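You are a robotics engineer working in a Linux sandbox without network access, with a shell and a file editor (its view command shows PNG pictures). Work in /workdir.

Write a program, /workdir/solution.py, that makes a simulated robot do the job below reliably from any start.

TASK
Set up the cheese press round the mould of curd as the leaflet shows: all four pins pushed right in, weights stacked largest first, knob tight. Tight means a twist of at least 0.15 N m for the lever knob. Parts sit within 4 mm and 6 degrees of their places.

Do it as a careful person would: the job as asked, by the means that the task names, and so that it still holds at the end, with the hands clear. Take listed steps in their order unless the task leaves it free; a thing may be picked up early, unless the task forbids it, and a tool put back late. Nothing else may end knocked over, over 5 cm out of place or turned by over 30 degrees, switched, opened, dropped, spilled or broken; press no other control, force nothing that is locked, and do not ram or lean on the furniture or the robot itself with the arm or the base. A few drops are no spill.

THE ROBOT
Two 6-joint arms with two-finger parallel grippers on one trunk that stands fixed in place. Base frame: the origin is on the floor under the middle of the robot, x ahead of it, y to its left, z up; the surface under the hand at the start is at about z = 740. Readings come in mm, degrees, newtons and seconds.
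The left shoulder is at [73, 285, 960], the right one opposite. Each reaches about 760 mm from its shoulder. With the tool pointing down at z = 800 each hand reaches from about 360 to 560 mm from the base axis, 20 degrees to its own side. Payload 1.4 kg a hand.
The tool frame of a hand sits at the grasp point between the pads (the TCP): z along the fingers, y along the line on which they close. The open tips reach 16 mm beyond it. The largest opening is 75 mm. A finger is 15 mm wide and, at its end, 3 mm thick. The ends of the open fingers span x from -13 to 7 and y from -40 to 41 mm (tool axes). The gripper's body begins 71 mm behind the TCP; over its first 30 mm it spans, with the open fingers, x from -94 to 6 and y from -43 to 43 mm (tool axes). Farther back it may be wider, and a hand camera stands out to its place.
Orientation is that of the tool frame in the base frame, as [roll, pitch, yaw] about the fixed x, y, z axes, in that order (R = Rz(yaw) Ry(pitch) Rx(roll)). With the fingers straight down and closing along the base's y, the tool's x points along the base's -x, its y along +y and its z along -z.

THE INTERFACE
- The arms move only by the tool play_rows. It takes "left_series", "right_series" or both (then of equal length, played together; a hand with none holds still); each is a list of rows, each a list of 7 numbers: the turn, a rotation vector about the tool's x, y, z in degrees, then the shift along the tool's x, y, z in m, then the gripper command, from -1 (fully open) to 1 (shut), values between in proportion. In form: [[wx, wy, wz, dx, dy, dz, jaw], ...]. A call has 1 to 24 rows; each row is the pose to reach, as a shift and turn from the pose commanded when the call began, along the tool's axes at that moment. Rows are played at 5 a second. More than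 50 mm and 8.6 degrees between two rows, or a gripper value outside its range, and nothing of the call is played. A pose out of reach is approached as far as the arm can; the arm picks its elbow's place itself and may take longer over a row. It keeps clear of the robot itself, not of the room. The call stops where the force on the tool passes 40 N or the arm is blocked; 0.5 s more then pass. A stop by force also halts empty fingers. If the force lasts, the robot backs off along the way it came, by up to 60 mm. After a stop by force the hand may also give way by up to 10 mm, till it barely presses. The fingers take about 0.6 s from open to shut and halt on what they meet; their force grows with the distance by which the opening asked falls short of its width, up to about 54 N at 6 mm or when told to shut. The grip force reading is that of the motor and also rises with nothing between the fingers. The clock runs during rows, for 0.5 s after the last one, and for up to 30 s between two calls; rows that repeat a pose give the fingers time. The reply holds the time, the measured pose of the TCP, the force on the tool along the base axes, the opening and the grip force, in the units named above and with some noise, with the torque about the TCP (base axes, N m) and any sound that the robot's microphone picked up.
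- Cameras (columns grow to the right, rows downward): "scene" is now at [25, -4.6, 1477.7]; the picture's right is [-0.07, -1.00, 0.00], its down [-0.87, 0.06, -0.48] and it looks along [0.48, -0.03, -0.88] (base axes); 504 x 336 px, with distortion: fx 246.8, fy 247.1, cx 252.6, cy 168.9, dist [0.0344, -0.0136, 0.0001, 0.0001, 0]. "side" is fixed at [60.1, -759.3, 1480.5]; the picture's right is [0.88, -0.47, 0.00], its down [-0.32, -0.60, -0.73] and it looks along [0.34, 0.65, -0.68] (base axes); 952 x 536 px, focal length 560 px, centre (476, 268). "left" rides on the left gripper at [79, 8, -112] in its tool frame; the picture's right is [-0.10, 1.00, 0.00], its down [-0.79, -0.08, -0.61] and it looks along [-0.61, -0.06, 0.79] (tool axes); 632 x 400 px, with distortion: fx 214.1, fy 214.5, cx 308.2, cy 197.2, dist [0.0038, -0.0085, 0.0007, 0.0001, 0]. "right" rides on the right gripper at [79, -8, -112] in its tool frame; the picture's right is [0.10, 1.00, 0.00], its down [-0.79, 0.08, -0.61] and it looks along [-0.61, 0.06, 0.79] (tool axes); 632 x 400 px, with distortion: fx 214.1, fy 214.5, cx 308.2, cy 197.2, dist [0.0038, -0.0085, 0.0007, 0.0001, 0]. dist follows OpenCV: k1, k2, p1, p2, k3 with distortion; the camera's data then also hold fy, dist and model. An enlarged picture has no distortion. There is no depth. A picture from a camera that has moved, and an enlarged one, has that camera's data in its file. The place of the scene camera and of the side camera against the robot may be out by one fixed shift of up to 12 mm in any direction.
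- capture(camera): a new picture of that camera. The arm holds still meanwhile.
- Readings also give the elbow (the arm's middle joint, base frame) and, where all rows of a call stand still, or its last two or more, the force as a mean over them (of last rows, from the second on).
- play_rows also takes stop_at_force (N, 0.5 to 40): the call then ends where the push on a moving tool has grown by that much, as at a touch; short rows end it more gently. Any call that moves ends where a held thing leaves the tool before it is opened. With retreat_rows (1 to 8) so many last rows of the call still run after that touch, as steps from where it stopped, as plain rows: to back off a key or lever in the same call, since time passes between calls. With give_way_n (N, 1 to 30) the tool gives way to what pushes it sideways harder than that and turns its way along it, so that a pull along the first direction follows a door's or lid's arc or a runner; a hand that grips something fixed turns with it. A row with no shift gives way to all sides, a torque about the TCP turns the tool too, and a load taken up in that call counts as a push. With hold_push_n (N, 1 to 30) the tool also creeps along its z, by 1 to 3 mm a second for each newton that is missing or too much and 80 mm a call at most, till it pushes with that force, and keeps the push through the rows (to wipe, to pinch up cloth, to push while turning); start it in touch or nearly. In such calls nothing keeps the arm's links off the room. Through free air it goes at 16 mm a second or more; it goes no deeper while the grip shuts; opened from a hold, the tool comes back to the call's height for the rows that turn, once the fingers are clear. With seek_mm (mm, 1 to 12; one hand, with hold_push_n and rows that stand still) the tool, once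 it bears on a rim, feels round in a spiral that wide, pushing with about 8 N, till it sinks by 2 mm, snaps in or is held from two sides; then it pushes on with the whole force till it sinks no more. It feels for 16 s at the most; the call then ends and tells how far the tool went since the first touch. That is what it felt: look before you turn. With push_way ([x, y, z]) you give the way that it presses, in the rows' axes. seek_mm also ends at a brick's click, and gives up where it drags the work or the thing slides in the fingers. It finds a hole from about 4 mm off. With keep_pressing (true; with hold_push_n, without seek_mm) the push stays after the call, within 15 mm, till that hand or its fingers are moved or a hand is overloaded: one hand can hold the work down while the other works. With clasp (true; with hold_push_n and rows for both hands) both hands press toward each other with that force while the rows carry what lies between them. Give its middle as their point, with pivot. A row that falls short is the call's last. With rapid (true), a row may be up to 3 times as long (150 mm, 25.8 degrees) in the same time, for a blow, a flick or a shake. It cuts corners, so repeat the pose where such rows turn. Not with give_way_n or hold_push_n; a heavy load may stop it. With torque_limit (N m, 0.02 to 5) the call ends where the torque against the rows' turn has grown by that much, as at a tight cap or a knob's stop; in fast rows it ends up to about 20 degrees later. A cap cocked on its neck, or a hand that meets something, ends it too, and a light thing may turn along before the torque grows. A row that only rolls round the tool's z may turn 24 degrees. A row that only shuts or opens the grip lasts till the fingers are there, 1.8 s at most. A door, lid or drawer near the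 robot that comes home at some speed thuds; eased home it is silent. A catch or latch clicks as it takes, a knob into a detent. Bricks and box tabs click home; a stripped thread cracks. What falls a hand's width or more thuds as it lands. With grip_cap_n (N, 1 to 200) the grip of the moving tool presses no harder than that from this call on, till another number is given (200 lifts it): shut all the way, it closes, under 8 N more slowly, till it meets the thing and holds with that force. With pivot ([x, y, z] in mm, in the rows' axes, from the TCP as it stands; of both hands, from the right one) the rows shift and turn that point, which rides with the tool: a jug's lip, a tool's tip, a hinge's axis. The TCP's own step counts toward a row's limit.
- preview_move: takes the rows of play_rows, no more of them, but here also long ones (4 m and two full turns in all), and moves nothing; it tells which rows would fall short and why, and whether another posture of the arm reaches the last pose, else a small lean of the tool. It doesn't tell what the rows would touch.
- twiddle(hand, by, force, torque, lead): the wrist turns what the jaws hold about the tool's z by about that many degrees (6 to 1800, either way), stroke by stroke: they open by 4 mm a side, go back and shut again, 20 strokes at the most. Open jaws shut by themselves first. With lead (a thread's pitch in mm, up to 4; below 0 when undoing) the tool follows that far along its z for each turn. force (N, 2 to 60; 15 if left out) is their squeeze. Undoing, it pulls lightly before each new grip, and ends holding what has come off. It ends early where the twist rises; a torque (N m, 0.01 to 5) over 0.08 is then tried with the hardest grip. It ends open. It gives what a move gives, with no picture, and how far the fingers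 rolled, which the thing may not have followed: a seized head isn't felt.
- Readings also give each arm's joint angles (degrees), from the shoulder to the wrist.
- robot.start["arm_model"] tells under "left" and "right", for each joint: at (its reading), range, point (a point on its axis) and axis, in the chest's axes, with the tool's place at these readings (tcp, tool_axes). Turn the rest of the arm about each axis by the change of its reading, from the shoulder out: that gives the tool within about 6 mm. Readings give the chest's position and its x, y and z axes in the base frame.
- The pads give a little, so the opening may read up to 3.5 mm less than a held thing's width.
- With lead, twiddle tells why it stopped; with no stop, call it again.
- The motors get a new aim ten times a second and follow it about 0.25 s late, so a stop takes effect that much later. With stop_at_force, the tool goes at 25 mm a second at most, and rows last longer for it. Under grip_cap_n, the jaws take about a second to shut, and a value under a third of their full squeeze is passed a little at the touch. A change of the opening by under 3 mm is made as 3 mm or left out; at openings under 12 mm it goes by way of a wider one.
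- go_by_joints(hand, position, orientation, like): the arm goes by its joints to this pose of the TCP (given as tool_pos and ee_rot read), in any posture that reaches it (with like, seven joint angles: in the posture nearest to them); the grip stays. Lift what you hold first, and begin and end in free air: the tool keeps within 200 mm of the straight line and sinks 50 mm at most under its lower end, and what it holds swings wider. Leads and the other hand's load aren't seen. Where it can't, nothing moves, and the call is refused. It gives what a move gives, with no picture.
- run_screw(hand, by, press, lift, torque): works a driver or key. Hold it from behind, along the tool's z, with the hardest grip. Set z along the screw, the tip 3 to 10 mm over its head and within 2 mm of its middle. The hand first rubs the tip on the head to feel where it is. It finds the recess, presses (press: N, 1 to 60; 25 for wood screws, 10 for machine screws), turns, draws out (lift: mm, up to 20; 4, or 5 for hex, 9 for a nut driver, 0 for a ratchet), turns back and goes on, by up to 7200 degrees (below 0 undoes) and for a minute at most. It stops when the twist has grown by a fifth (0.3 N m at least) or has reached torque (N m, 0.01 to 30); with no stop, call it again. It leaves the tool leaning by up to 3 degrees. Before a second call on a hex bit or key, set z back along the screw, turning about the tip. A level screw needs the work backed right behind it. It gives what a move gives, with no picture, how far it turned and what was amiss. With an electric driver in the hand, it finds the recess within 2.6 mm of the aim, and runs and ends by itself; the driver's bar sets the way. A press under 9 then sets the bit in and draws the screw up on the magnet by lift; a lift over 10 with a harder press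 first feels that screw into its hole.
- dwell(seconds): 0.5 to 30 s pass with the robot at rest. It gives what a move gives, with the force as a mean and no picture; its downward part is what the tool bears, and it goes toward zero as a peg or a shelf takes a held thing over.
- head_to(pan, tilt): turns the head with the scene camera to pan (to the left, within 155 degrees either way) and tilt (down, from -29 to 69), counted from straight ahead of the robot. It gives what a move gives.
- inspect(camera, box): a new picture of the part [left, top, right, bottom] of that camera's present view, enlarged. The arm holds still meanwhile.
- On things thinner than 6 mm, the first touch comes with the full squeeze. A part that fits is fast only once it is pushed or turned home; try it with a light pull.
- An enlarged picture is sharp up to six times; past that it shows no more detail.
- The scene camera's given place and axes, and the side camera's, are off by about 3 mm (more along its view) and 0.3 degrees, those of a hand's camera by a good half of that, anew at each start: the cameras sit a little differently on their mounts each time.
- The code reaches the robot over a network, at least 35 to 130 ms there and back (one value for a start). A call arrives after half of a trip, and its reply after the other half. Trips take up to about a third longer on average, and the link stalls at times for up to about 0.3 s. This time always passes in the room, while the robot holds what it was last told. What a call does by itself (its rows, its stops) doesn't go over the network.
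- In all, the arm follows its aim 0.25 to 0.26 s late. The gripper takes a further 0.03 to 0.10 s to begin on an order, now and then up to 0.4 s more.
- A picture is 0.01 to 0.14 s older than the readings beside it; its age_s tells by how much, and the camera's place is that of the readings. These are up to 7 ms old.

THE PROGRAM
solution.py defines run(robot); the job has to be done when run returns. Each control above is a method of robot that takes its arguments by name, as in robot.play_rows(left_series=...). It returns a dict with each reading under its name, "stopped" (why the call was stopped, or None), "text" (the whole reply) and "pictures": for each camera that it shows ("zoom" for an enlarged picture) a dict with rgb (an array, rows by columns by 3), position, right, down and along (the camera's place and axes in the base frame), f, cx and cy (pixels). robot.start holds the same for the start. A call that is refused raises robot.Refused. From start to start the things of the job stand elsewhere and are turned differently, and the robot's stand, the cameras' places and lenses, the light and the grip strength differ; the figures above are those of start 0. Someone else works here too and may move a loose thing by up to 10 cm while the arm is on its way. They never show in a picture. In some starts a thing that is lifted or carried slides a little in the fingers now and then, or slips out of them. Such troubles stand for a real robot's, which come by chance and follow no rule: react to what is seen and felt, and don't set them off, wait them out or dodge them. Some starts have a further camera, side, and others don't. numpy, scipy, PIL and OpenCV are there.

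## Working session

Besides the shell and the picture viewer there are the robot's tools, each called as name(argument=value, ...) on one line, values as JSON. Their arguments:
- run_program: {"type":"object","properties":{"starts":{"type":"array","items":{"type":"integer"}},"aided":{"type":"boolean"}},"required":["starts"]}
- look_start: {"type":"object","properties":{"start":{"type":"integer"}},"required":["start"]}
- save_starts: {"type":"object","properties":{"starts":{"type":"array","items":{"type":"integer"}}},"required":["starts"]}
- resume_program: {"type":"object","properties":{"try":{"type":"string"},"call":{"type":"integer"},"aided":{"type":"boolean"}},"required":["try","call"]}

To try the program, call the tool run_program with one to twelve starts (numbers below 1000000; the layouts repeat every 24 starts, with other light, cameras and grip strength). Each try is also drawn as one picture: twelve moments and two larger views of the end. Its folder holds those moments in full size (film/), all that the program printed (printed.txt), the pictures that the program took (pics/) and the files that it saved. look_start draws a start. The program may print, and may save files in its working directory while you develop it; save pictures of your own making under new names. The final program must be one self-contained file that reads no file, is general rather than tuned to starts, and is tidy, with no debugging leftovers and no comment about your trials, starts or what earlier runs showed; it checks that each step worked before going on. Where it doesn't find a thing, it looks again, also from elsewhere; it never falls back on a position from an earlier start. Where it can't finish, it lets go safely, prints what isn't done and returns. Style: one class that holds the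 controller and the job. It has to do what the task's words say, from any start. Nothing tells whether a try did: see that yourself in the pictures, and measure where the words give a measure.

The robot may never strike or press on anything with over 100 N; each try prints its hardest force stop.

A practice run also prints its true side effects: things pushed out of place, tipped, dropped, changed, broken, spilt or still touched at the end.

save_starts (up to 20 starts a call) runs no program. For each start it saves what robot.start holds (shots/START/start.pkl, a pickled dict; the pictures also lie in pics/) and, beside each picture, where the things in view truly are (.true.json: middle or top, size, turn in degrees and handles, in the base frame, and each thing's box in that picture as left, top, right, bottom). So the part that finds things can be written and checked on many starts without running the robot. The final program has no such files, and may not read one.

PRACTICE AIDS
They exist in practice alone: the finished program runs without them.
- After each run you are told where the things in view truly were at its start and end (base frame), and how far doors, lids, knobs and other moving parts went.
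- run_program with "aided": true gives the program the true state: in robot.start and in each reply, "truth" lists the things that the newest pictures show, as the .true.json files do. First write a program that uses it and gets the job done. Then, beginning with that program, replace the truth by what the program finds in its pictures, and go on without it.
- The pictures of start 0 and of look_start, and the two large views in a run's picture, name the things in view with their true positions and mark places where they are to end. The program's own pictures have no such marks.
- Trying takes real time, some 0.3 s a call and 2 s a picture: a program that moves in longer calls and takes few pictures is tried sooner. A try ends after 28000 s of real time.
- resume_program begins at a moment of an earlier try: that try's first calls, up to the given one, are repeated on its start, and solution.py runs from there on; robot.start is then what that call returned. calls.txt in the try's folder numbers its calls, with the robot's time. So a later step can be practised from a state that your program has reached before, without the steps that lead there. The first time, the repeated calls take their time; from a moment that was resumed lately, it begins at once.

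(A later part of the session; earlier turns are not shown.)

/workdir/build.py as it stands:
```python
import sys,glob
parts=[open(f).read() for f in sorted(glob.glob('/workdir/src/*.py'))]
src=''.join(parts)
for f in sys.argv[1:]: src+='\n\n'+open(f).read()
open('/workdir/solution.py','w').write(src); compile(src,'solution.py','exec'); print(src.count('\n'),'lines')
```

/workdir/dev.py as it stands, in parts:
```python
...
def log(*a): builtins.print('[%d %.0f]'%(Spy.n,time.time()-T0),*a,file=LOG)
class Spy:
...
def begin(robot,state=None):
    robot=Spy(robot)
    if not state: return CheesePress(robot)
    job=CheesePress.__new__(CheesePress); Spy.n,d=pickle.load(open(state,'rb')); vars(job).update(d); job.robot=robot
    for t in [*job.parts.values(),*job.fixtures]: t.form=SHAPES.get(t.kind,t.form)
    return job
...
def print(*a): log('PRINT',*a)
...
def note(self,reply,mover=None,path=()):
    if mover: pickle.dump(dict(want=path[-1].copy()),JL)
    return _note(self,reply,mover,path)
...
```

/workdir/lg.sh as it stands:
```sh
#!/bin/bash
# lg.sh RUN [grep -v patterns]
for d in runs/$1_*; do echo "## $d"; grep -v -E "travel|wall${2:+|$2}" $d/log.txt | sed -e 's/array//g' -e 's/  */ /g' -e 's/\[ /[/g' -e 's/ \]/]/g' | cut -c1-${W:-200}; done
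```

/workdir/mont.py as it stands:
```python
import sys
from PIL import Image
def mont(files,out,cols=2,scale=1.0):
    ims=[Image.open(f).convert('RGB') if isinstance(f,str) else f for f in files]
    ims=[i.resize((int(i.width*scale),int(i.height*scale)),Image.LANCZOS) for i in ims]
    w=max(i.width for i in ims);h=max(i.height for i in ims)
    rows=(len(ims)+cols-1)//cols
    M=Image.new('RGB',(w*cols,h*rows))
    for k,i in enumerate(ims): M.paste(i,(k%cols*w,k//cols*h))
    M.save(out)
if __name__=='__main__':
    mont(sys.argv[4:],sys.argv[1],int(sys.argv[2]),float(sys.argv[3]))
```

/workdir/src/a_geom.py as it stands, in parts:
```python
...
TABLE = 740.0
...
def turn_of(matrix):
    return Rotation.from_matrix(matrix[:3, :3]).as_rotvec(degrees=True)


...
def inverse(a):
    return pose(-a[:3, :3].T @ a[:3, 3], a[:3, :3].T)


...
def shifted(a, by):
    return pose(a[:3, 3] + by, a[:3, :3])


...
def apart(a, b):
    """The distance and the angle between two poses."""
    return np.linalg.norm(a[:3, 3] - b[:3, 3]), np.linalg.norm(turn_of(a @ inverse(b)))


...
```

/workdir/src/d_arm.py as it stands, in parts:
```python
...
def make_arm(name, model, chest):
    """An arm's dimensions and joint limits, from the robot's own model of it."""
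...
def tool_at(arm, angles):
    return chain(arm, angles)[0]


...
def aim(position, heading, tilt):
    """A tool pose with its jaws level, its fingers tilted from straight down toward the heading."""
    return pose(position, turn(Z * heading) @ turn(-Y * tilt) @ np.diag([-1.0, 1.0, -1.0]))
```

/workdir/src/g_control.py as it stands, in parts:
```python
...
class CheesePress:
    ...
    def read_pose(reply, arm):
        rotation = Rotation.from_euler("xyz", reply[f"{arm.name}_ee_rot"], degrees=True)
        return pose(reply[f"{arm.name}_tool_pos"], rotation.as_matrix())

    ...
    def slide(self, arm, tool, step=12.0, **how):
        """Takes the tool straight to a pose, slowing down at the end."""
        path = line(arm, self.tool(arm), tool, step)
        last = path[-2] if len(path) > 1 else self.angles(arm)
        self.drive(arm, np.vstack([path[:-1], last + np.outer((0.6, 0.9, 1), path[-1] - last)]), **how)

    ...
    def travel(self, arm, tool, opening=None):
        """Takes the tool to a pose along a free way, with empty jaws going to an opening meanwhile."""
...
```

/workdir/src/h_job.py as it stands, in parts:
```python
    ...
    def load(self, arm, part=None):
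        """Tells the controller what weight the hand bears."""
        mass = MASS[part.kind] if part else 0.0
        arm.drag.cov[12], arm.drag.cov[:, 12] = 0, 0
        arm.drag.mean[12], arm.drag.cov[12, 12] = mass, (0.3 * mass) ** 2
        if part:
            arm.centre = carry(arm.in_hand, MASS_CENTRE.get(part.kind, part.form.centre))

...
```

```bash
cd /workdir; sort -n mem.txt | tail -1; for d in runs/035_*; do echo "## $d"; grep -E "PRINT|STOPPED|SOUND|HAULED|SEATED False|Trouble|Error|RSS|DEVERR" $d/log.txt | cut -c1-220; grep "state" $d/log.txt | tail -1; done
```

```text
1986
## runs/035_start25
[33 309] STOPPED stopped in row 7 (left hand): the arm was blocked; the commanded pose is now the measured one ["left joints allow a turn about the tool's z of: [150.0, -90.0]", 'stops so far: 1', 'stopped in row 7 (left
    raise Trouble(f"the {arm.name} arm was stopped: {reply['stopped']}")
<run_path>.Trouble: the left arm was stopped: stopped in row 7 (left hand): the arm was blocked; the commanded pose is now the measured one
[33 309] RSS 287 cpu 60
[7 108] ==== state frame t 10.3
## runs/035_start26
[32 292] STOPPED stopped in row 8 (left hand): the arm was blocked; the commanded pose is now the measured one ["left joints allow a turn about the tool's z of: [140.0, -100.0]", 'stops so far: 1', 'stopped in row 8 (lef
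    raise Trouble(f"the {arm.name} arm was stopped: {reply['stopped']}")
<run_path>.Trouble: the left arm was stopped: stopped in row 8 (left hand): the arm was blocked; the commanded pose is now the measured one
[32 292] RSS 306 cpu 43
[7 113] ==== state frame t 10.5
## runs/035_start27
[31 247] STOPPED stopped in row 6 (right hand): the arm was blocked; the commanded pose is now the measured one ["right joints allow a turn about the tool's z of: [110.0, -130.0]", 'stops so far: 1', 'stopped in row 6 (r
    raise Trouble(f"the {arm.name} arm was stopped: {reply['stopped']}")
<run_path>.Trouble: the right arm was stopped: stopped in row 6 (right hand): the arm was blocked; the commanded pose is now the measured one
[31 247] RSS 263 cpu 40
[7 51] ==== state frame t 11.6
## runs/035_start28
[37 329] HAULED [475.5 -87.9] -109.55310030455338 wanted [475. -90.] -109.99999999999999
[87 590] PRINT the follower was not where it had been; trying again
[159 1013] STOPPED stopped in row 8 (right hand): the arm was blocked; the commanded pose is now the measured one ["right joints allow a turn about the tool's z of: [60.0, -10.0]", 'stops so far: 1', 'stopped in row 8 (r
    raise Trouble(f"the {arm.name} arm was stopped: {reply['stopped']}")
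<run_path>.Trouble: the right arm was stopped: stopped in row 8 (right hand): the arm was blocked; the commanded pose is now the measured one
[159 1013] RSS 307 cpu 64
[140 888] ==== state pin0 t 310.2
## runs/035_start30
[51 460] STOPPED stopped in row 9 (right hand): the arm was blocked; the commanded pose is now the measured one ["right joints allow a turn about the tool's z of: [140.0, -100.0]", 'stops so far: 1', 'stopped in row 9 (r
    raise Trouble(f"the {arm.name} arm was stopped: {reply['stopped']}")
<run_path>.Trouble: the right arm was stopped: stopped in row 9 (right hand): the arm was blocked; the commanded pose is now the measured one
[51 460] RSS 338 cpu 76
[7 84] ==== state frame t 10.7
## runs/035_start31
[38 349] STOPPED stopped in row 5 (left hand): the arm was blocked; the commanded pose is now the measured one ["left joints allow a turn about the tool's z of: [100.0, -140.0]", 'stops so far: 1', 'stopped in row 5 (lef
    raise Trouble(f"the {arm.name} arm was stopped: {reply['stopped']}")
<run_path>.Trouble: the left arm was stopped: stopped in row 5 (left hand): the arm was blocked; the commanded pose is now the measured one
[38 349] RSS 399 cpu 54
[12 144] ==== state frame t 41.5
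## runs/035_start32
[39 324] HAULED [443.6 176.2] -80.71177562424732 wanted [445. 180.] -80.00000000000001
[468 2219] RSS 300 cpu 104
[468 2219] ==== state tighten t 908.6
## runs/035_start34
[20 219] STOPPED stopped in row 5 (left hand): the held thing left the tool; the commanded pose is now the measured one ["left joints allow a turn about the tool's z of: [30.0, -210.0]", 'stopped in row 5 (left hand): th
    raise Trouble(f"the {arm.name} arm was stopped: {reply['stopped']}")
<run_path>.Trouble: the left arm was stopped: stopped in row 5 (left hand): the held thing left the tool; the commanded pose is now the measured one
[20 219] RSS 321 cpu 46
[12 157] ==== state frame t 40.8
```

```bash
cd /workdir && pkill -f "seq 1 400"; for s in 25 27 31 34; do echo "## $s"; grep -v -E "wall|File|raise|\^|Traceback|^    " runs/035_start$s/log.txt | sed -e 's/array//g' -e 's/  */ /g' -e 's/\[ /[/g' -e 's/ \]/]/g' | tail -9 | cut -c1-330; grep -E "File" runs/035_start$s/log.txt | awk '{printf "%s ",$NF}'; echo; done
```

```text
## 25
[20 249] look l hand [-2.3 -0. 1.1] [-1.2 -0.6 0.1] held [-0.9 0.3 0.5] [0.2 -0.2 -0.3] fram:0/0.00 bar:363/0.84
[26 278] travel left [444. 7. 905.] miss [2.9 -3. 3.] m 0.00
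[27 282] look l hand [-0.1 -0.2 0.] [0.1 0. -0.5] focus [-0.1 0. 0.] [0. 0. 0.3] fram:845/0.77
[29 289] look l hand [0. -0.1 -0.] [-0.1 -0.1 -0.1] focus [-0.1 -0.3 0.] [0. 0. -0.] fram:874/0.75
[32 302] gripped frame left opening 24.0 width 24 cost 10.1 tilt 49 q [-41. 34. 83. 20. 27. -28.]
[33 309] STOPPED stopped in row 7 (left hand): the arm was blocked; the commanded pose is now the measured one ["left joints allow a turn about the tool's z of: [150.0, -90.0]", 'stops so far: 1', 'stopped in row 7 (left hand): the arm was blocked; the commanded pose is now the measured one']
<run_path>.Trouble: the left arm was stopped: stopped in row 7 (left hand): the arm was blocked; the commanded pose is now the measured one

[33 309] RSS 287 cpu 60
go persist place_frame f haul slide drive play play 
## 27
[19 191] look r hand [1.5 1.1 6.5] [-0.1 -0.6 -0.1] held [0. 2.8 0.1] [-0.4 0.1 0.1] fram:0/0.00 bar:370/0.79
[25 220] travel right [503. -118. 905.] miss [2.6 -0.2 5.9] m 0.00
[26 224] look r hand [0.4 0.4 -1.1] [-0.1 0.2 0.7] focus [-0.3 1.1 0.] [0. 0. -0.4] fram:844/0.70
[28 231] look r hand [0.5 -0. 0.3] [0. -0. 0.1] focus [-0.2 -0.1 0.] [0. 0. 0.1] fram:888/0.68
[30 240] gripped frame right opening 23.9 width 24 cost 1.5 tilt 50 q [24. 29. 92. 8. -11. 10.]
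[31 247] STOPPED stopped in row 6 (right hand): the arm was blocked; the commanded pose is now the measured one ["right joints allow a turn about the tool's z of: [110.0, -130.0]", 'stops so far: 1', 'stopped in row 6 (right hand): the arm was blocked; the commanded pose is now the measured one']
<run_path>.Trouble: the right arm was stopped: stopped in row 6 (right hand): the arm was blocked; the commanded pose is now the measured one

[31 247] RSS 263 cpu 40
go persist place_frame f haul slide drive play play 
## 31
[24 276] look l hand [-14.1 0.1 -2.3] [-1. -0.6 0.] held [-2. -1.1 0.6] [-0.2 -0. 0.1] fram:0/0.00 bar:348/0.86
[30 307] travel left [429. 184. 905.] miss [0.5 -0.4 1.2] m 0.00
[31 311] look l hand [2.8 -1.5 1.9] [0.8 -0.2 -0.1] focus [0.2 -0.2 0.] [0. 0. 0.1] fram:832/0.69
[33 318] look l hand [0.6 0.2 0.6] [0.1 -0.2 0.1] focus [-0.3 -0.5 0.] [0. 0. -0.1] fram:877/0.70
[35 328] gripped frame left opening 23.9 width 24 cost 1.1 tilt 49 q [-20. 18. 110. 9. 17. -16.]
[38 349] STOPPED stopped in row 5 (left hand): the arm was blocked; the commanded pose is now the measured one ["left joints allow a turn about the tool's z of: [100.0, -140.0]", 'stops so far: 1', 'stopped in row 5 (left hand): the arm was blocked; the commanded pose is now the measured one']
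<run_path>.Trouble: the left arm was stopped: stopped in row 5 (left hand): the arm was blocked; the commanded pose is now the measured one

[38 349] RSS 399 cpu 54
go persist place_frame f haul slide drive play play 
## 34
[12 157] ==== state frame t 40.8
[14 198] travel left [325. 266. 820.] miss [5.2 -2.8 6.] m 0.00
[15 201] look l hand [-3.6 3.1 -3.4] [-1.2 0.8 1.6] focus [0.1 0.6 0.] [0. 0. 0.] fram:410/0.80 bar:310/0.82
[17 207] look l hand [-0. 0.4 -0.3] [-0. 0. -0.] focus [0. 0.1 0.] [0. 0. -0.] fram:358/0.77 bar:331/0.78
[19 215] gripped bar left opening 49.1 width 50 cost 4.3 tilt 15 q [-8. 19. 122. 37. -13. 83.]
[20 219] STOPPED stopped in row 5 (left hand): the held thing left the tool; the commanded pose is now the measured one ["left joints allow a turn about the tool's z of: [30.0, -210.0]", 'stopped in row 5 (left hand): the held thing left the tool; the commanded pose is now the measured one']
<run_path>.Trouble: the left arm was stopped: stopped in row 5 (left hand): the held thing left the tool; the commanded pose is now the measured one

[20 219] RSS 321 cpu 46
go persist place_frame take slide drive play play 
```

```bash
cd /workdir && cat > jl.py <<'E'
from lib import *
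def rows(r):
    r=str(r); p='runs/%03d_start%s/joints.pkl'%(int(r.split('.')[0]),r.split('.')[1] if '.' in r else '*')
    f=open(glob.glob(p)[0],'rb'); out=[]
    while True:
        try: d=pickle.load(f)
        except EOFError: return out
        if 'want' in d: out[-1].update(d)
        else: out.append(d)
_st=pickle.load(open('shots/0/start.pkl','rb')); ARMS={h:make_arm(h,_st['arm_model'][h],np.array(_st['chest position'])) for h in('left','right')}
if __name__=='__main__':
    f=lambda a:' '.join('%5.1f'%x for x in a)
    for d in rows(sys.argv[1]):
        if int(sys.argv[2])<=d['n']<=int(sys.argv[3]):
            a=ARMS[d['arm']]; c,m,m0=tool_at(a,d['cmds'][-1]),tool_at(a,d['m1']),tool_at(a,d['m0'])
            print(d['n'],len(d['cmds']),'moved',f(m[:3,3]-m0[:3,3]),'|lead',f(c[:3,3]-m[:3,3]),'%.1f'%apart(c,m)[1],'|jl',f(d['cmds'][-1]-d['m1']),'F',d['F'],'m %.2f'%d['drag'][12],d['op'])
E
export OMP_NUM_THREADS=1; python jl.py 35.28 30 37; echo; python jl.py 35.32 32 39; echo; python jl.py 35.31 34 38; echo; python jl.py 35.30 40 51; echo; python jl.py 35.28 150 159;  grep -v -E "wall|File|raise|\^|Traceback|^    " runs/035_start28/log.txt | sed -e 's/array//g' -e 's/  */ /g' -e 's/\[ /[/g' -e 's/ \]/]/g' | tail -12 | cut -c1-200; grep -E "File" runs/035_start{28,30}/log.txt | awk '{printf "%s ",$NF}'
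```

```text
30 6 moved   0.0   0.8   0.4 |lead   3.0   0.1   3.9 0.7 |jl  -0.0  -0.1  -0.4  -0.1  -0.3  -0.0 F [-2.2, -0.3, 0.6] m 0.00 24.2
31 5 moved   0.8   3.6   4.8 |lead  48.0  23.5 112.2 20.1 |jl   0.4  -6.2  -4.6  -8.5  -0.2   2.2 F [-0.7, -1.5, -16.1] m 1.00 23.8
32 9 moved -82.8   9.4  10.5 |lead  40.5  19.0  75.8 19.4 |jl   0.3  -5.4  -2.4  -8.5  -3.8   4.1 F [8.3, 4.9, -12.3] m 1.01 23.8
33 5 moved   4.8   1.5 -12.0 |lead  45.2  19.2  49.9 17.8 |jl   0.1  -1.5  -1.6 -11.7  -3.8   3.6 F [-1.8, 0.7, -2.8] m 1.03 23.8
34 3 moved  -1.2  -0.8  -0.8 |lead   7.0   2.5   8.3 2.8 |jl  -0.0  -0.4  -0.7  -0.7  -0.8   1.2 F [-1.6, -2.1, -1.2] m 0.00 23.8
35 6 moved   0.4   0.4   0.3 |lead   5.4   1.3   7.2 1.7 |jl   0.0  -0.3  -0.6  -0.5  -0.7   0.3 F [-1.9, -1.9, -2.2] m 0.00 69.8
36 8 moved -34.0  14.3  49.7 |lead   2.7   4.6  12.8 1.7 |jl   0.6  -0.7  -1.6   1.4  -0.9   0.9 F [1.6, -0.7, -3.7] m 0.00 69.8

32 6 moved  -0.0  -0.4   0.4 |lead   3.5  -0.6   4.2 0.9 |jl   0.1  -0.2  -0.4  -0.3  -0.0  -0.1 F [1.6, -1.5, 0.7] m 0.00 24.1
33 5 moved  -1.0  -1.4   5.6 |lead  43.4  -7.2  93.9 16.2 |jl   0.1  -5.5  -4.0  -6.9   3.6   2.4 F [0.5, -0.5, -16.5] m 1.00 24.1
34 9 moved -55.2   0.6  11.3 |lead  26.0   4.6  62.0 12.7 |jl  -0.4  -5.0  -1.1  -5.3   7.5   2.2 F [8.1, -3.5, -13.1] m 1.12 24.1
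35 5 moved  -3.0   3.3 -14.0 |lead  30.0   1.8  39.1 10.9 |jl  -0.2  -1.3  -1.1  -7.5   6.8   2.8 F [-0.2, -1.1, -5.8] m 1.12 24.1
36 3 moved  -3.3   0.0  -2.7 |lead   5.5  -0.4   8.1 2.4 |jl  -0.0  -0.6  -0.2  -1.0   1.1  -0.5 F [3.1, -2.4, -1.6] m 0.00 24.1
37 6 moved   0.6  -0.8   0.8 |lead   1.7   0.3   4.5 1.2 |jl  -0.0  -0.6   0.3  -0.6   0.6  -0.2 F [2.2, -0.7, -0.3] m 0.00 69.9
38 8 moved -38.2  -6.9  43.5 |lead  -6.3   4.2   1.4 0.9 |jl  -0.5  -1.3   1.1   0.8   1.1  -0.5 F [5.3, -3.3, -0.4] m 0.00 69.9

34 9 moved  19.0  -0.4 -15.3 |lead   8.9  -1.7   2.0 1.1 |jl   0.3   1.0  -1.3  -0.9  -0.3   0.4 F [-6.1, 1.9, 1.0] m 0.00 70.5
35 6 moved  -0.1  -0.5   0.1 |lead   2.5  -0.4   3.9 0.7 |jl   0.0  -0.2  -0.4   0.0   0.2  -0.1 F [-1.4, 1.1, 0.5] m 0.00 23.9
36 5 moved  -4.1  -3.8   6.1 |lead  48.6  -4.5  88.2 16.5 |jl  -0.2  -5.0  -4.4  -7.1   4.7   2.4 F [-0.9, 1.2, -16.5] m 1.00 23.9
37 9 moved -38.5  45.3   8.7 |lead  49.0  -0.5  76.9 19.0 |jl   0.4  -4.9  -2.2 -10.1  -0.8   4.5 F [6.8, -2.9, -12.7] m 1.12 23.9

40 6 moved  -0.4  -0.9   0.0 |lead   1.9  -0.3   1.2 0.4 |jl   0.0   0.0  -0.3  -0.1   0.1  -0.1 F [-3.2, 1.5, 0.1] m 0.00 62.4
41 8 moved   2.9  -1.3  55.0 |lead   4.0  -2.7  21.2 2.1 |jl  -0.1  -2.2  -0.4   0.6   0.1  -0.1 F [-1.0, 0.0, -3.9] m 0.00 62.4
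42 23 moved -24.5 555.2  88.0 |lead   4.6   6.4  -0.3 1.7 |jl   0.4   1.0  -0.9  -1.4  -1.0   0.5 F [-6.0, -6.5, 0.0] m 0.00 70.4
44 10 moved  22.7  -5.5 -14.3 |lead   7.3   2.5  -3.0 0.7 |jl  -0.5   1.3  -1.3  -0.8   0.8  -0.5 F [-7.4, -6.3, 0.3] m 0.00 70.4
46 9 moved  18.6  -3.5 -15.4 |lead   7.7   1.8  -4.3 0.9 |jl  -0.6   1.2  -0.9  -1.4   0.9  -0.6 F [-7.3, -6.8, 0.1] m 0.00 70.4
47 6 moved   0.2   0.1   1.1 |lead   2.5   0.4   4.5 1.0 |jl  -0.2  -0.5   0.2  -0.7   0.2  -0.1 F [-1.0, 0.5, -0.5] m 0.00 23.8
48 4 moved   1.1  -2.1   4.9 |lead  25.4  -0.6  94.8 12.0 |jl  -0.4  -6.4  -3.4  -2.9  -4.5  -3.1 F [-1.9, -1.1, -14.6] m 1.00 23.8
49 9 moved -61.0   0.4   6.5 |lead  27.9   2.5  78.9 12.4 |jl  -0.5  -5.9  -1.3  -6.5  -4.3  -4.1 F [7.1, 9.7, -12.1] m 1.00 23.8
50 9 moved -23.1 -10.8  -0.1 |lead  38.6  15.3  99.4 18.9 |jl  -0.4  -5.9  -1.6 -11.7  -2.2  -4.1 F [8.0, 7.5, -11.9] m 1.01 23.8

150 29 moved  79.7 474.9 101.0 |lead   1.5   1.4  -3.8 1.1 |jl   0.3   1.7  -2.1   1.1  -1.0   0.6 F [-6.8, -10.2, -3.2] m 0.04 14.4
152 10 moved  16.7  -2.3   4.2 |lead   4.3   1.1  -9.2 0.7 |jl  -0.5   1.9  -1.6  -0.2   0.6  -0.5 F [-5.3, -5.8, -1.6] m 0.04 14.4
155 9 moved   2.8  -5.6  -3.5 |lead   6.2   1.2 -10.8 0.7 |jl  -0.6   2.5  -2.3  -0.2   0.8  -0.6 F [-8.9, -6.7, -0.4] m 0.04 14.4
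156 9 moved  -0.3   0.4  -1.7 |lead   7.5   0.9 -10.7 0.6 |jl  -0.7   2.2  -1.8  -0.7   0.7  -0.6 F [-7.3, -7.5, -0.8] m 0.04 14.4
157 10 moved   9.8  -2.4   0.1 |lead   8.4  -3.2 -11.9 0.8 |jl  -0.9   3.1  -3.2   0.6   0.0  -0.4 F [-4.1, -2.2, 1.8] m 0.04 14.4
158 23 moved   7.0  -2.4  -3.2 |lead   0.1  -7.5   6.2 1.0 |jl  -0.9  -1.1   0.4   0.9   0.9  -0.5 F [8.3, 9.7, 2.3] m 0.04 14.4
[148 928] look r hand [1.6 1.3 1.4] [0.4 -0.5 0.1] held [-0.2 0.2 0.] [-0.1 0.3 -0.2] fram:582/0.78 pin0:44/0.60
[150 949] travel right [410. 59. 908.] miss [1.2 3.9 -4.2] m 0.04
[151 951] look r hand [0.2 -0.2 -2.6] [-0.8 -0.1 0.2] held [0.7 0.1 -0.2] [-0. -4.7 -0.] focus [-2. -1.5 0.] [0. 0. 0.1] fram:622/0.77 pin0:50/0.71
[154 963] look r hand [1.6 0.4 0.8] [0. -0.1 0.1] held [0.2 -0. 0.4] [0.3 -0.2 0.7] fram:736/0.73 pin0:167/0.45
[156 980] gate short 52.5 lat [-2.9 -0.7] F [-7.3 -7.5 -0.8] rot [-0.2 0.2 0.1]
[157 988] plunged depth 46.5 short 43.1 lat [-2.5 -1.3] F [-4.1 -2.2 1.8] rot [0.7 0.2 0.6]
[157 988] stuck 43.1
[158 1005] rubbed short 34.6 lat [-2.6 -2.5] F [8.3 9.7 2.3] rot [-0.2 -2.2 -0.8]
[159 1013] STOPPED stopped in row 8 (right hand): the arm was blocked; the commanded pose is now the measured one ["right joints allow a turn about the tool's z of: [60.0, -10.0]", 'stops so far: 1', 
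<run_path>.Trouble: the right arm was stopped: stopped in row 8 (right hand): the arm was blocked; the commanded pose is now the measured one

[159 1013] RSS 307 cpu 64
go persist mount insert f feed slide drive play play go persist place_frame f haul drive play play 
```

```bash
cd /workdir && cat > d7.py <<'E'
def run(robot):
    job=begin(robot,'/workdir/runs/014_start0/S0008_pan.pkl')
    arm=job.arms[1]
    spot=np.array([450,-200,TABLE])
    def send(offs,tag):
        base=arm.command.copy()
        moves=[inverse(base)@shifted(base,np.array(o,float)) for o in offs]
        rows=[[*map(float,turn_of(m)),*map(float,m[:3,3]/1000),1] for m in moves]
        t=Spy.t; r=job.robot.play_rows(right_series=rows); arm.command=base@moves[-1]
        m=job.read_pose(r,arm); log(tag,'dt %.1f'%(Spy.t-t),'z %.1f'%m[2,3],'lead',arm.command[:3,3]-m[:3,3],'%.1f'%apart(arm.command,m)[1],'F',r['right_force'],(r['stopped'] or '')[:55])
        if r['stopped']: arm.command=m
        job.note(r); return r['stopped']
    def home():
        job.slide(arm,aim(spot+Z*60,-20,20)); job.slide(arm,aim(spot+Z*16,-20,20),free=False)
    try:
        job.travel(arm,aim(spot+Z*80,-20,20),1); home()
        for k in range(8):
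            if send([-8*Z]*8,'step hold %d'%k): break
        home(); send([-3*k*Z for k in range(1,25)],'ramp 3')
        home(); send([-8*k*Z for k in range(1,11)],'ramp 8')
        home(); send([-25*k*Z for k in range(1,4)],'ramp 25'); send([0*Z]*10,'hold'); send([-1*k*Z for k in range(10)],'creep')
        home(); send([-30*Z,-60*Z]+[-60*Z]*10,'jump hold')
        home(); send([-30*Z,-60*Z]+[-60*Z+k*3*Y for k in range(10)],'jump slide')
        home()
    except Exception: log(traceback.format_exc())
E
python build.py dev.py d7.py
```

```text
1943 lines
```

resume_program(try="014_start0", call=8)

```text
start 0: the program ran to its end; ended at 77 s after 29 calls; force stops 6, the hardest at 51 N; side effects: none; picture: runs/036_start0/film.png
truly, at the start (base frame, mm): press frame middle [471.0, -17.0, 850.0], turned -89.0 degrees; whey pan middle [515.0, 291.0, 750.0], turned -121.0 degrees; cheese mould middle [308.0, 165.0, 775.0], turned 63.0 degrees; follower disc middle [348.0, 341.0, 761.0], turned 83.0 degrees; guide bar middle [337.0, -82.0, 749.0], turned -93.0 degrees; plunger rod middle [274.0, 372.0, 777.0], turned -44.0 degrees; press lever middle [236.0, -82.0, 781.0], turned -100.0 degrees; steel pin middle [281.0, -327.0, 749.0], turned -88.0 degrees; steel pin middle [283.0, -369.0, 749.0], turned -88.0 degrees; steel pin middle [285.0, -410.0, 749.0], turned -88.0 degrees; steel pin middle [286.0, -452.0, 749.0], turned -88.0 degrees; black weight middle [399.0, -308.0, 746.0], turned -76.0 degrees; red weight middle [552.0, -390.0, 746.0], turned -73.0 degrees; green weight middle [561.0, -304.0, 746.0], turned -122.0 degrees; yellow weight middle [394.0, -385.0, 746.0], turned -98.0 degrees; lever knob middle [381.0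, -446.0, 754.0], turned -92.0 degrees
truly, at the end (base frame, mm): press frame middle [471.0, -17.0, 850.0], turned -89.0 degrees; whey pan middle [515.0, 291.0, 750.0], turned -121.0 degrees; cheese mould middle [308.0, 165.0, 775.0], turned 63.0 degrees; follower disc middle [348.0, 341.0, 761.0], turned 83.0 degrees; guide bar middle [337.0, -82.0, 749.0], turned -93.0 degrees; plunger rod middle [274.0, 372.0, 777.0], turned -44.0 degrees; press lever middle [236.0, -82.0, 781.0], turned -100.0 degrees; steel pin middle [281.0, -327.0, 749.0], turned -88.0 degrees; steel pin middle [283.0, -369.0, 749.0], turned -88.0 degrees; steel pin middle [285.0, -410.0, 749.0], turned -88.0 degrees; steel pin middle [286.0, -452.0, 749.0], turned -88.0 degrees; black weight middle [399.0, -308.0, 746.0], turned -76.0 degrees; red weight middle [552.0, -390.0, 746.0], turned -73.0 degrees; green weight middle [561.0, -304.0, 746.0], turned -122.0 degrees; yellow weight middle [394.0, -385.0, 746.0], turned -98.0 degrees; lever knob middle [381.0, -446.0, 754.0], turned -92.0 degrees
```

```bash
cd /workdir && ./lg.sh 036 STOPPED
```

```text
## runs/036_start0
[12 33] step hold 0 dt 2.1 z 751.6 lead [-5.1 -2.2 -14.3] 1.0 F [-0.5, -0.5, 9.0] 
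[13 36] step hold 1 dt 2.2 z 751.5 lead [-5.1 -2.3 -22.2] 1.0 F [-2.7, -1.2, 13.0] 
[14 39] step hold 2 dt 2.1 z 751.3 lead [-5.1 -2.2 -30.] 1.0 F [-6.5, -1.0, 17.7] 
[15 41] step hold 3 dt 2.2 z 751.1 lead [-5.2 -2. -37.8] 0.8 F [-10.6, -2.6, 23.6] 
[16 45] step hold 4 dt 2.1 z 750.9 lead [-5.1 -1.5 -45.6] 0.9 F [-12.1, -1.9, 29.6] 
[17 47] step hold 5 dt 2.2 z 746.8 lead [-3.7 -0.6 -49.5] 0.9 F [-14.4, -2.4, 33.0] 
[18 49] step hold 6 dt 1.1 z 750.9 lead [-6. -0.5 -61.6] 1.7 F [-1.9, -0.3, 4.8] stopped in row 3 (right hand): the force on the tool pa
[21 60] ramp 3 dt 4.4 z 751.2 lead [-3.2 -1.1 -73.9] 0.5 F [-2.5, -0.4, 4.7] stopped in row 20 (right hand): the force on the tool p
[24 69] ramp 8 dt 2.3 z 751.1 lead [-3.3 -2.4 -80.3] 0.9 F [-1.4, -0.3, 5.3] stopped in row 9 (right hand): the force on the tool pa
[27 77] ramp 25 dt 1.3 z 750.8 lead [-6. 2.3 -75.1] 1.3 F [0.8, 0.6, 4.3] stopped in row 3 (right hand): the force on the tool pa
[28 81] hold dt 2.6 z 751.7 lead [0. 0.1 -0.9] 0.1 F [0.8, -0.1, 2.4] 
[29 84] creep dt 2.5 z 751.5 lead [0. 0.1 -9.7] 0.1 F [-1.3, -0.2, 5.5] 
[32 91] jump hold dt 1.2 z 750.8 lead [-6.2 -2.2 -61.1] 1.1 F [-2.3, -1.0, 4.4] stopped in row 4 (right hand): the force on the tool pa
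[35 98] jump slide dt 1.3 z 751.3 lead [-5.7 25.9 -61.4] 1.0 F [-0.7, -0.1, 4.7] stopped in row 4 (right hand): the force on the tool pa
```

```bash
cd /workdir && python - <<'E'
s=open('d7.py').read()
i=s.index("    def home():")
s=s[:i]+'''    def home():
        job.slide(arm,aim(spot+Z*40,-20,42)); job.slide(arm,aim(spot+Z*9,-20,42),free=False); send([-4*Z]*3,'   home')
    try:
        job.travel(arm,aim(spot+Z*80,-20,42),1)
        for d,n,h in ((20,5,3),(30,5,3),(30,5,0),(45,5,3),(45,2,0),(45,12,0),(70,5,3),(70,3,0)):
            home(); send([-d*k/n*Z for k in range(1,n+1)]+[-d*Z]*h,'d %d n %d h %d'%(d,n,h))
        home()
        for k in range(5):
            if send([-15*Z]*6,'step hold %d'%k): break
        job.slide(arm,aim(spot+Z*40,-20,42))
    except Exception: log(traceback.format_exc())
'''
s=s.replace("t=Spy.t; r=","t=Spy.t; m0=tool_at(arm,arm.motor); r=").replace("'z %.1f'%m[2,3]","'moved',m[:3,3]-m0[:3,3]").replace("[:55]","[15:55]").replace("[450,-200,TABLE]","[470,-215,TABLE]")
open('d7.py','w').write(s)
E
python build.py dev.py d7.py
```

```text
1941 lines
```

resume_program(try="014_start0", call=8)

```text
start 0: the program ran to its end; ended at 80 s after 39 calls; force stops 7, the hardest at 59 N; side effects: none; picture: runs/037_start0/film.png
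truly, at the start (base frame, mm): press frame middle [471.0, -17.0, 850.0], turned -89.0 degrees; whey pan middle [515.0, 291.0, 750.0], turned -121.0 degrees; cheese mould middle [308.0, 165.0, 775.0], turned 63.0 degrees; follower disc middle [348.0, 341.0, 761.0], turned 83.0 degrees; guide bar middle [337.0, -82.0, 749.0], turned -93.0 degrees; plunger rod middle [274.0, 372.0, 777.0], turned -44.0 degrees; press lever middle [236.0, -82.0, 781.0], turned -100.0 degrees; steel pin middle [281.0, -327.0, 749.0], turned -88.0 degrees; steel pin middle [283.0, -369.0, 749.0], turned -88.0 degrees; steel pin middle [285.0, -410.0, 749.0], turned -88.0 degrees; steel pin middle [286.0, -452.0, 749.0], turned -88.0 degrees; black weight middle [399.0, -308.0, 746.0], turned -76.0 degrees; red weight middle [552.0, -390.0, 746.0], turned -73.0 degrees; green weight middle [561.0, -304.0, 746.0], turned -122.0 degrees; yellow weight middle [394.0, -385.0, 746.0], turned -98.0 degrees; lever knob middle [381.0, -446.0, 754.0], turned -92.0 degrees
truly, at the end (base frame, mm): press frame middle [471.0, -17.0, 850.0], turned -89.0 degrees; whey pan middle [515.0, 291.0, 750.0], turned -121.0 degrees; cheese mould middle [308.0, 165.0, 775.0], turned 63.0 degrees; follower disc middle [348.0, 341.0, 761.0], turned 83.0 degrees; guide bar middle [337.0, -82.0, 749.0], turned -93.0 degrees; plunger rod middle [274.0, 372.0, 777.0], turned -44.0 degrees; press lever middle [236.0, -82.0, 781.0], turned -100.0 degrees; steel pin middle [281.0, -327.0, 749.0], turned -88.0 degrees; steel pin middle [283.0, -369.0, 749.0], turned -88.0 degrees; steel pin middle [285.0, -410.0, 749.0], turned -88.0 degrees; steel pin middle [286.0, -452.0, 749.0], turned -88.0 degrees; black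 weight middle [399.0, -308.0, 746.0], turned -76.0 degrees; red weight middle [552.0, -390.0, 746.0], turned -73.0 degrees; green weight middle [561.0, -304.0, 746.0], turned -122.0 degrees; yellow weight middle [394.0, -385.0, 746.0], turned -98.0 degrees; lever knob middle [381.0, -446.0, 754.0], turned -92.0 degrees
```

```bash
cd /workdir && ./lg.sh 037 "STOPPED|home"
```

```text
## runs/037_start0
[13 16] d 20 n 5 h 3 dt 2.2 moved [0.4 0. -1.5] lead [-4.5 -4.3 -28.8] 2.3 F [-15.0, 1.8, 25.4] 
[17 25] d 30 n 5 h 3 dt 2.0 moved [1.7 1.1 -0.9] lead [-5.6 -1.4 -38.9] 4.6 F [-4.8, 2.0, 6.9] 7 (right hand): the force on the tool pa
[21 33] d 30 n 5 h 0 dt 1.6 moved [0.9 -0.3 -2.] lead [-3.7 -2. -36.5] 3.1 F [-19.4, 2.2, 30.2] 
[25 43] d 45 n 5 h 3 dt 1.6 moved [1.6 0.3 -1.7] lead [-3.9 -1.7 -51.7] 4.3 F [-2.0, 0.8, 2.5] 6 (right hand): the force on the tool pa
[29 53] d 45 n 2 h 0 dt 1.2 moved [1.4 0.2 -1.4] lead [-5.4 -2.2 -51.5] 3.9 F [-1.6, 1.4, 1.3] 2 (right hand): the force on the tool pa
[33 64] d 45 n 12 h 0 dt 2.5 moved [0.9 -0.3 -0.5] lead [-2.8 -1.2 -51.7] 3.4 F [-2.8, 0.8, 2.7] 11 (right hand): the force on the tool p
[37 75] d 70 n 5 h 3 dt 1.3 moved [0.7 1.8 -1.] lead [-3.7 -2.9 -77.5] 4.4 F [-2.3, 0.5, 2.3] 4 (right hand): the force on the tool pa
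[41 84] d 70 n 3 h 0 dt 1.2 moved [1.6 0.3 -1.1] lead [-2.7 -0.6 -76.5] 3.4 F [-1.6, 1.8, 1.4] 3 (right hand): the force on the tool pa
[45 94] step hold 0 dt 1.7 moved [0.2 0.7 -1.1] lead [-2.4 -1.7 -23.] 0.7 F [-10.5, 0.7, 19.3] 
[46 96] step hold 1 dt 1.2 moved [0.2 0.4 -0.1] lead [-2.6 -2.1 -37.9] 2.7 F [-3.5, 0.2, 4.3] 4 (right hand): the force on the tool pa
```

```bash
cd /workdir && grep -E "stuck|fed|SEATED F|TRUE|gripped|PRINT" runs/035_start32/log.txt | sed -e 's/array//g' -e 's/  */ /g' -e 's/\[ /[/g' -e 's/ \]/]/g' -e 's/look.*TRUE//' -e 's/ F \[.*//' -e 's/ q \[.*//' | cut -c1-130
```

```text
[15 204] gripped bar left opening 49.6 width 50 cost 8.3 tilt 25
[32 294] gripped frame left opening 24.1 width 24 cost 1.1 tilt 49
[46 356] gripped pan left opening 2.2 width 3 cost 1.6 tilt 40
[58 419] fed short -0.8 lat [-0.1 -0.9]
[62 431]  [(([-30.1, 1.7, 40.]), 0)] est [-29.9 2.1 39.] fram:309/0.71 pan:455/0.55
[68 457] gripped mould left opening 3.3 width 3 cost 1.0 tilt 25
[79 519] fed short -0.5 lat [0. 0.]
[83 529]  [(([-30.1, 1.7, 69.]), 0)] est [-30.2 1.9 68.4] fram:385/0.68 moul:325/0.74
[90 556] gripped follower left opening 32.6 width 34 cost 0.9 tilt 25
[101 620] fed short -0.5 lat [-0.1 -0.5]
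[105 633]  [(([-30.1, 1.7, 95.]), 0)] est [-29.8 1.5 94.5] fram:990/0.67 foll:142/0.78
[113 666] gripped bar left opening 49.6 width 50 cost 4.2 tilt 35
[129 756] fed short 2.1 lat [-0. -0.3 -0. -0.2]
[133 769]  [(([-30.4, -0.2, 144.]), 0)] est [-29.4 -0.1 142.8] fram:231/0.80 bar:134/0.83
[141 809] gripped pin0 right opening 14.4 width 16 cost 3.5 tilt 0
[160 901] gripped pin0 left opening 14.4 width 16 cost 1.4 tilt 30
[172 964] fed short -1.4 lat [0.4 -2.3]
[178 981]  [(([-116. , -3.9, 157.]), 90)] est [-115.3 -4.9 158.3] fram:814/0.68 pin0:136/0.54
[186 1015] gripped pin1 right opening 14.8 width 16 cost 3.4 tilt 0
[203 1084] gripped pin1 left opening 14.1 width 16 cost 1.3 tilt 30
[215 1142] fed short -4.8 lat [-0.6 -1.9]
[221 1159]  [(([-116. , -3.9, 157.]), 90)] est [54.9 -4.4 158.3] fram:812/0.69 pin1:137/0.56
[227 1181] gripped plunger left opening 18.5 width 20 cost 1.0 tilt 25
[239 1244] fed short 0.8 lat [-0.5 -0.9]
[244 1257]  [(([-30.1, 1.7, 143.]), 0)] est [-29.7 1.4 143.7] fram:551/0.60 plun:129/0.79
[250 1280] gripped lever left opening 15.5 width 16 cost 2.7 tilt 30
[264 1341] fed short 1.4 lat [-0.2 -0.7 -0.2 -0.8]
[268 1355]  [(([-22.4, -0.5, 221.]), 1)] est [-20.9 -0.7 219.7] fram:175/0.82 leve:164/0.69
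[276 1396] gripped pin2 right opening 14.8 width 16 cost 3.6 tilt 0
[293 1473] gripped pin2 left opening 14.4 width 16 cost 1.5 tilt 30
[305 1535] fed short 0.2 lat [0.4 -1.5]
[311 1552]  [(([-116. , -3.9, 157.]), 90)] est [-115.3 6.9 188.3] fram:665/0.72 pin2:125/0.50
[317 1575] gripped pin3 left opening 14.8 width 16 cost 3.6 tilt 0
[332 1632] gripped pin3 left opening 14.1 width 16 cost 1.5 tilt 25
[344 1689] fed short -0.9 lat [0.4 -0.1]
[350 1706]  [(([-116. , -3.9, 157.]), 90)] est [54.6 4.2 206.8] fram:585/0.64 pin3:147/0.58
[356 1729] gripped black left opening 54.0 width 56.0 cost 1.4 tilt 35
[369 1795] fed short -1.2 lat [-0.9 -0.4]
[374 1809]  [(([121.7, 1. , 204.]), 1)] est [121.8 0.1 203.9] fram:131/0.77 blac:403/0.75
[382 1845] gripped red right opening 47.7 width 50.0 cost 2.0 tilt 45
[393 1904] fed short 0.3 lat [2.5 -2.6]
[398 1920]  [(([119.8, 2.3, 216.]), 1)] est [120.9 0.3 217.3] fram:499/0.66 red:378/0.89
[404 1941] gripped green right opening 41.8 width 44.0 cost 2.0 tilt 45
[416 2005] fed short -0.1 lat [2.2 -2.5]
[421 2022]  [(([119.8, 2.3, 228.]), 1)] est [121.5 0.1 229.2] fram:482/0.71 gree:332/0.83
[428 2047] gripped yellow right opening 36.6 width 38.0 cost 2.0 tilt 45
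[439 2084] fed short 0.5 lat [2.4 -0.8]
[444 2099]  [(([119.8, 2.3, 239.]), 1)] est [121.9 -0.6 241.6] fram:451/0.69 yell:298/0.86
[451 2124] gripped knob right opening 29.2 width 30.5 cost 1.6 tilt 50
[460 2159] stuck 4.6
[462 2191] fed short -1.2 lat [1.7 1.]
[468 2219]  [(([120.7, 1.1, 267.]), 1)] est [121.4 -1.2 269.1] fram:242/0.55 knob:322/0.62
```

```bash
cd /workdir && for d in runs/00[1-9]_* runs/01[0-3]_*; do echo $d $(ls $d/pics | grep -c "zoom.png") $(ls $d | grep -E "png|jpg" | tr '\n' ' ' | cut -c1-100); done; cat mont.py; cat show.py
```

```text
runs/003_start0 8 film.png
runs/004_start1 0
runs/005_start0 30 film.png
runs/005_start1 30 film.png
runs/005_start15 30 film.png
runs/006_start0 0 film.png
runs/007_start0 0 film.png
runs/008_start0 13 film.png
runs/009_start21 0 film.png
runs/009_start3 0 film.png
runs/010_start21 0 film.png
runs/011_start6 0
runs/012_start1 0 film.png
runs/012_start10 0 film.png
runs/012_start20 0 film.png
runs/012_start22 0 film.png
runs/013_start1 3 film.png
runs/013_start10 3 film.png
runs/013_start20 3 film.png
import sys
from PIL import Image
def mont(files,out,cols=2,scale=1.0):
    ims=[Image.open(f).convert('RGB') if isinstance(f,str) else f for f in files]
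    ims=[i.resize((int(i.width*scale),int(i.height*scale)),Image.LANCZOS) for i in ims]
    w=max(i.width for i in ims);h=max(i.height for i in ims)
    rows=(len(ims)+cols-1)//cols
    M=Image.new('RGB',(w*cols,h*rows))
    for k,i in enumerate(ims): M.paste(i,(k%cols*w,k//cols*h))
    M.save(out)
if __name__=='__main__':
    mont(sys.argv[4:],sys.argv[1],int(sys.argv[2]),float(sys.argv[3]))
from lib import *
def load(f):
    d=pickle.load(open(f,'rb'))
    for v in d['views']: v.rgb=v.rgb.astype(np.float32)
    for t in d['things']+d['before'][2]: t.form=SHAPES[t.kind]
    d['handthing']=Record(form=hand_shape(d['opening']),pose=d['hand'])
    return d
if __name__=='__main__':
    ims=[]
    for a in sys.argv[2:]:
        n,*c=a.split(':'); d=load('runs/%s/L%04d.pkl'%(glob.glob('runs/%03d_*'%int(sys.argv[1]))[0][5:],int(n)))
        v=d['views'][int(c[0]) if c else -1]
        crop=list(map(int,c[1].split(','))) if len(c)>1 else None
        k=2 if crop is None else min(int(1300/(crop[2]-crop[0])),5)
        ims.append(draw(v,d['things'],[d['handthing']],k=k,crop=crop,gap=3))
    mont(ims,'v/a.png',1 if len(ims)<3 else 2,1 if len(ims)<3 else .7)
```

```bash
cd /workdir && python mont.py v/a.png 4 0.33 runs/003_start0/pics/*zoom.png && ls runs/003_start0/pics/*zoom.png
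```

```text
runs/003_start0/pics/005_zoom.png
runs/003_start0/pics/006_zoom.png
runs/003_start0/pics/007_zoom.png
runs/003_start0/pics/008_zoom.png
runs/003_start0/pics/009_zoom.png
runs/003_start0/pics/010_zoom.png
runs/003_start0/pics/011_zoom.png
runs/003_start0/pics/012_zoom.png
```

View /workdir/v/a.png

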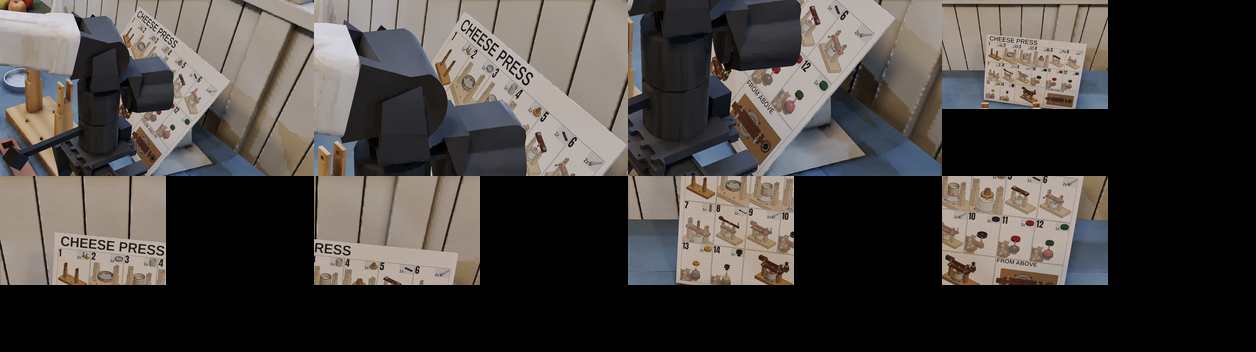

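```bash
cd /workdir && python mont.py v/a.png 5 0.4 runs/008_start0/pics/*zoom.png && ls runs/008_start0/pics/*zoom.png | xargs -n1 basename | tr '\n' ' '
```

```text
006_zoom.png 014_zoom.png 017_zoom.png 019_zoom.png 022_zoom.png 025_zoom.png 028_zoom.png 031_zoom.png 035_zoom.png 038_zoom.png 042_zoom.png 045_zoom.png 049_zoom.png 
```

View /workdir/v/a.png

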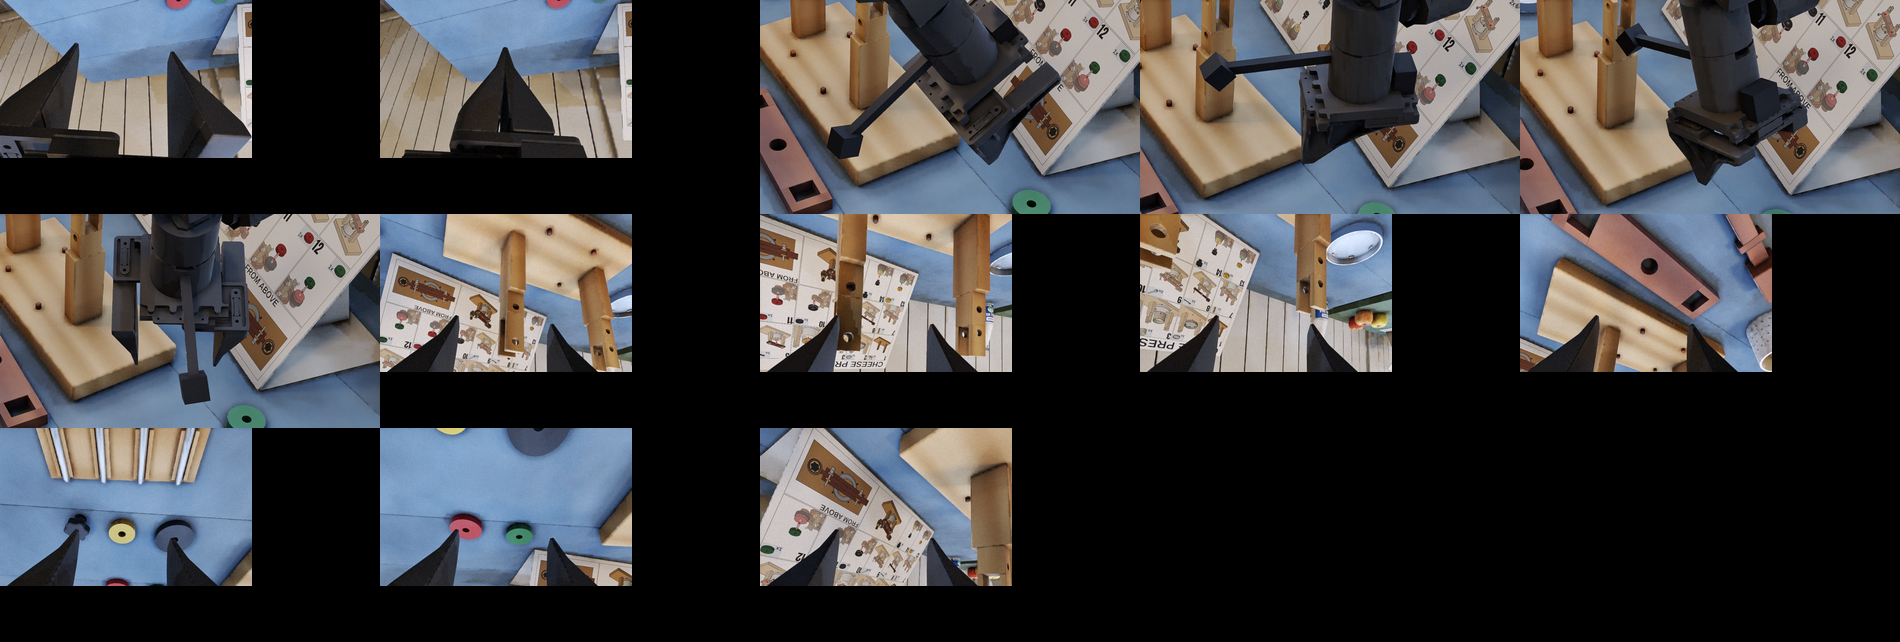

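```bash
cd /workdir && python mont.py v/a.png 6 0.3 runs/005_start0/pics/*zoom.png && ls runs/005_start0/pics/*zoom.png | xargs -n1 basename | cut -c1-3 | tr '\n' ' '
```

```text
006 007 008 009 010 011 012 013 014 015 016 017 018 019 020 022 023 024 025 026 027 028 029 030 031 032 033 034 035 036 
```

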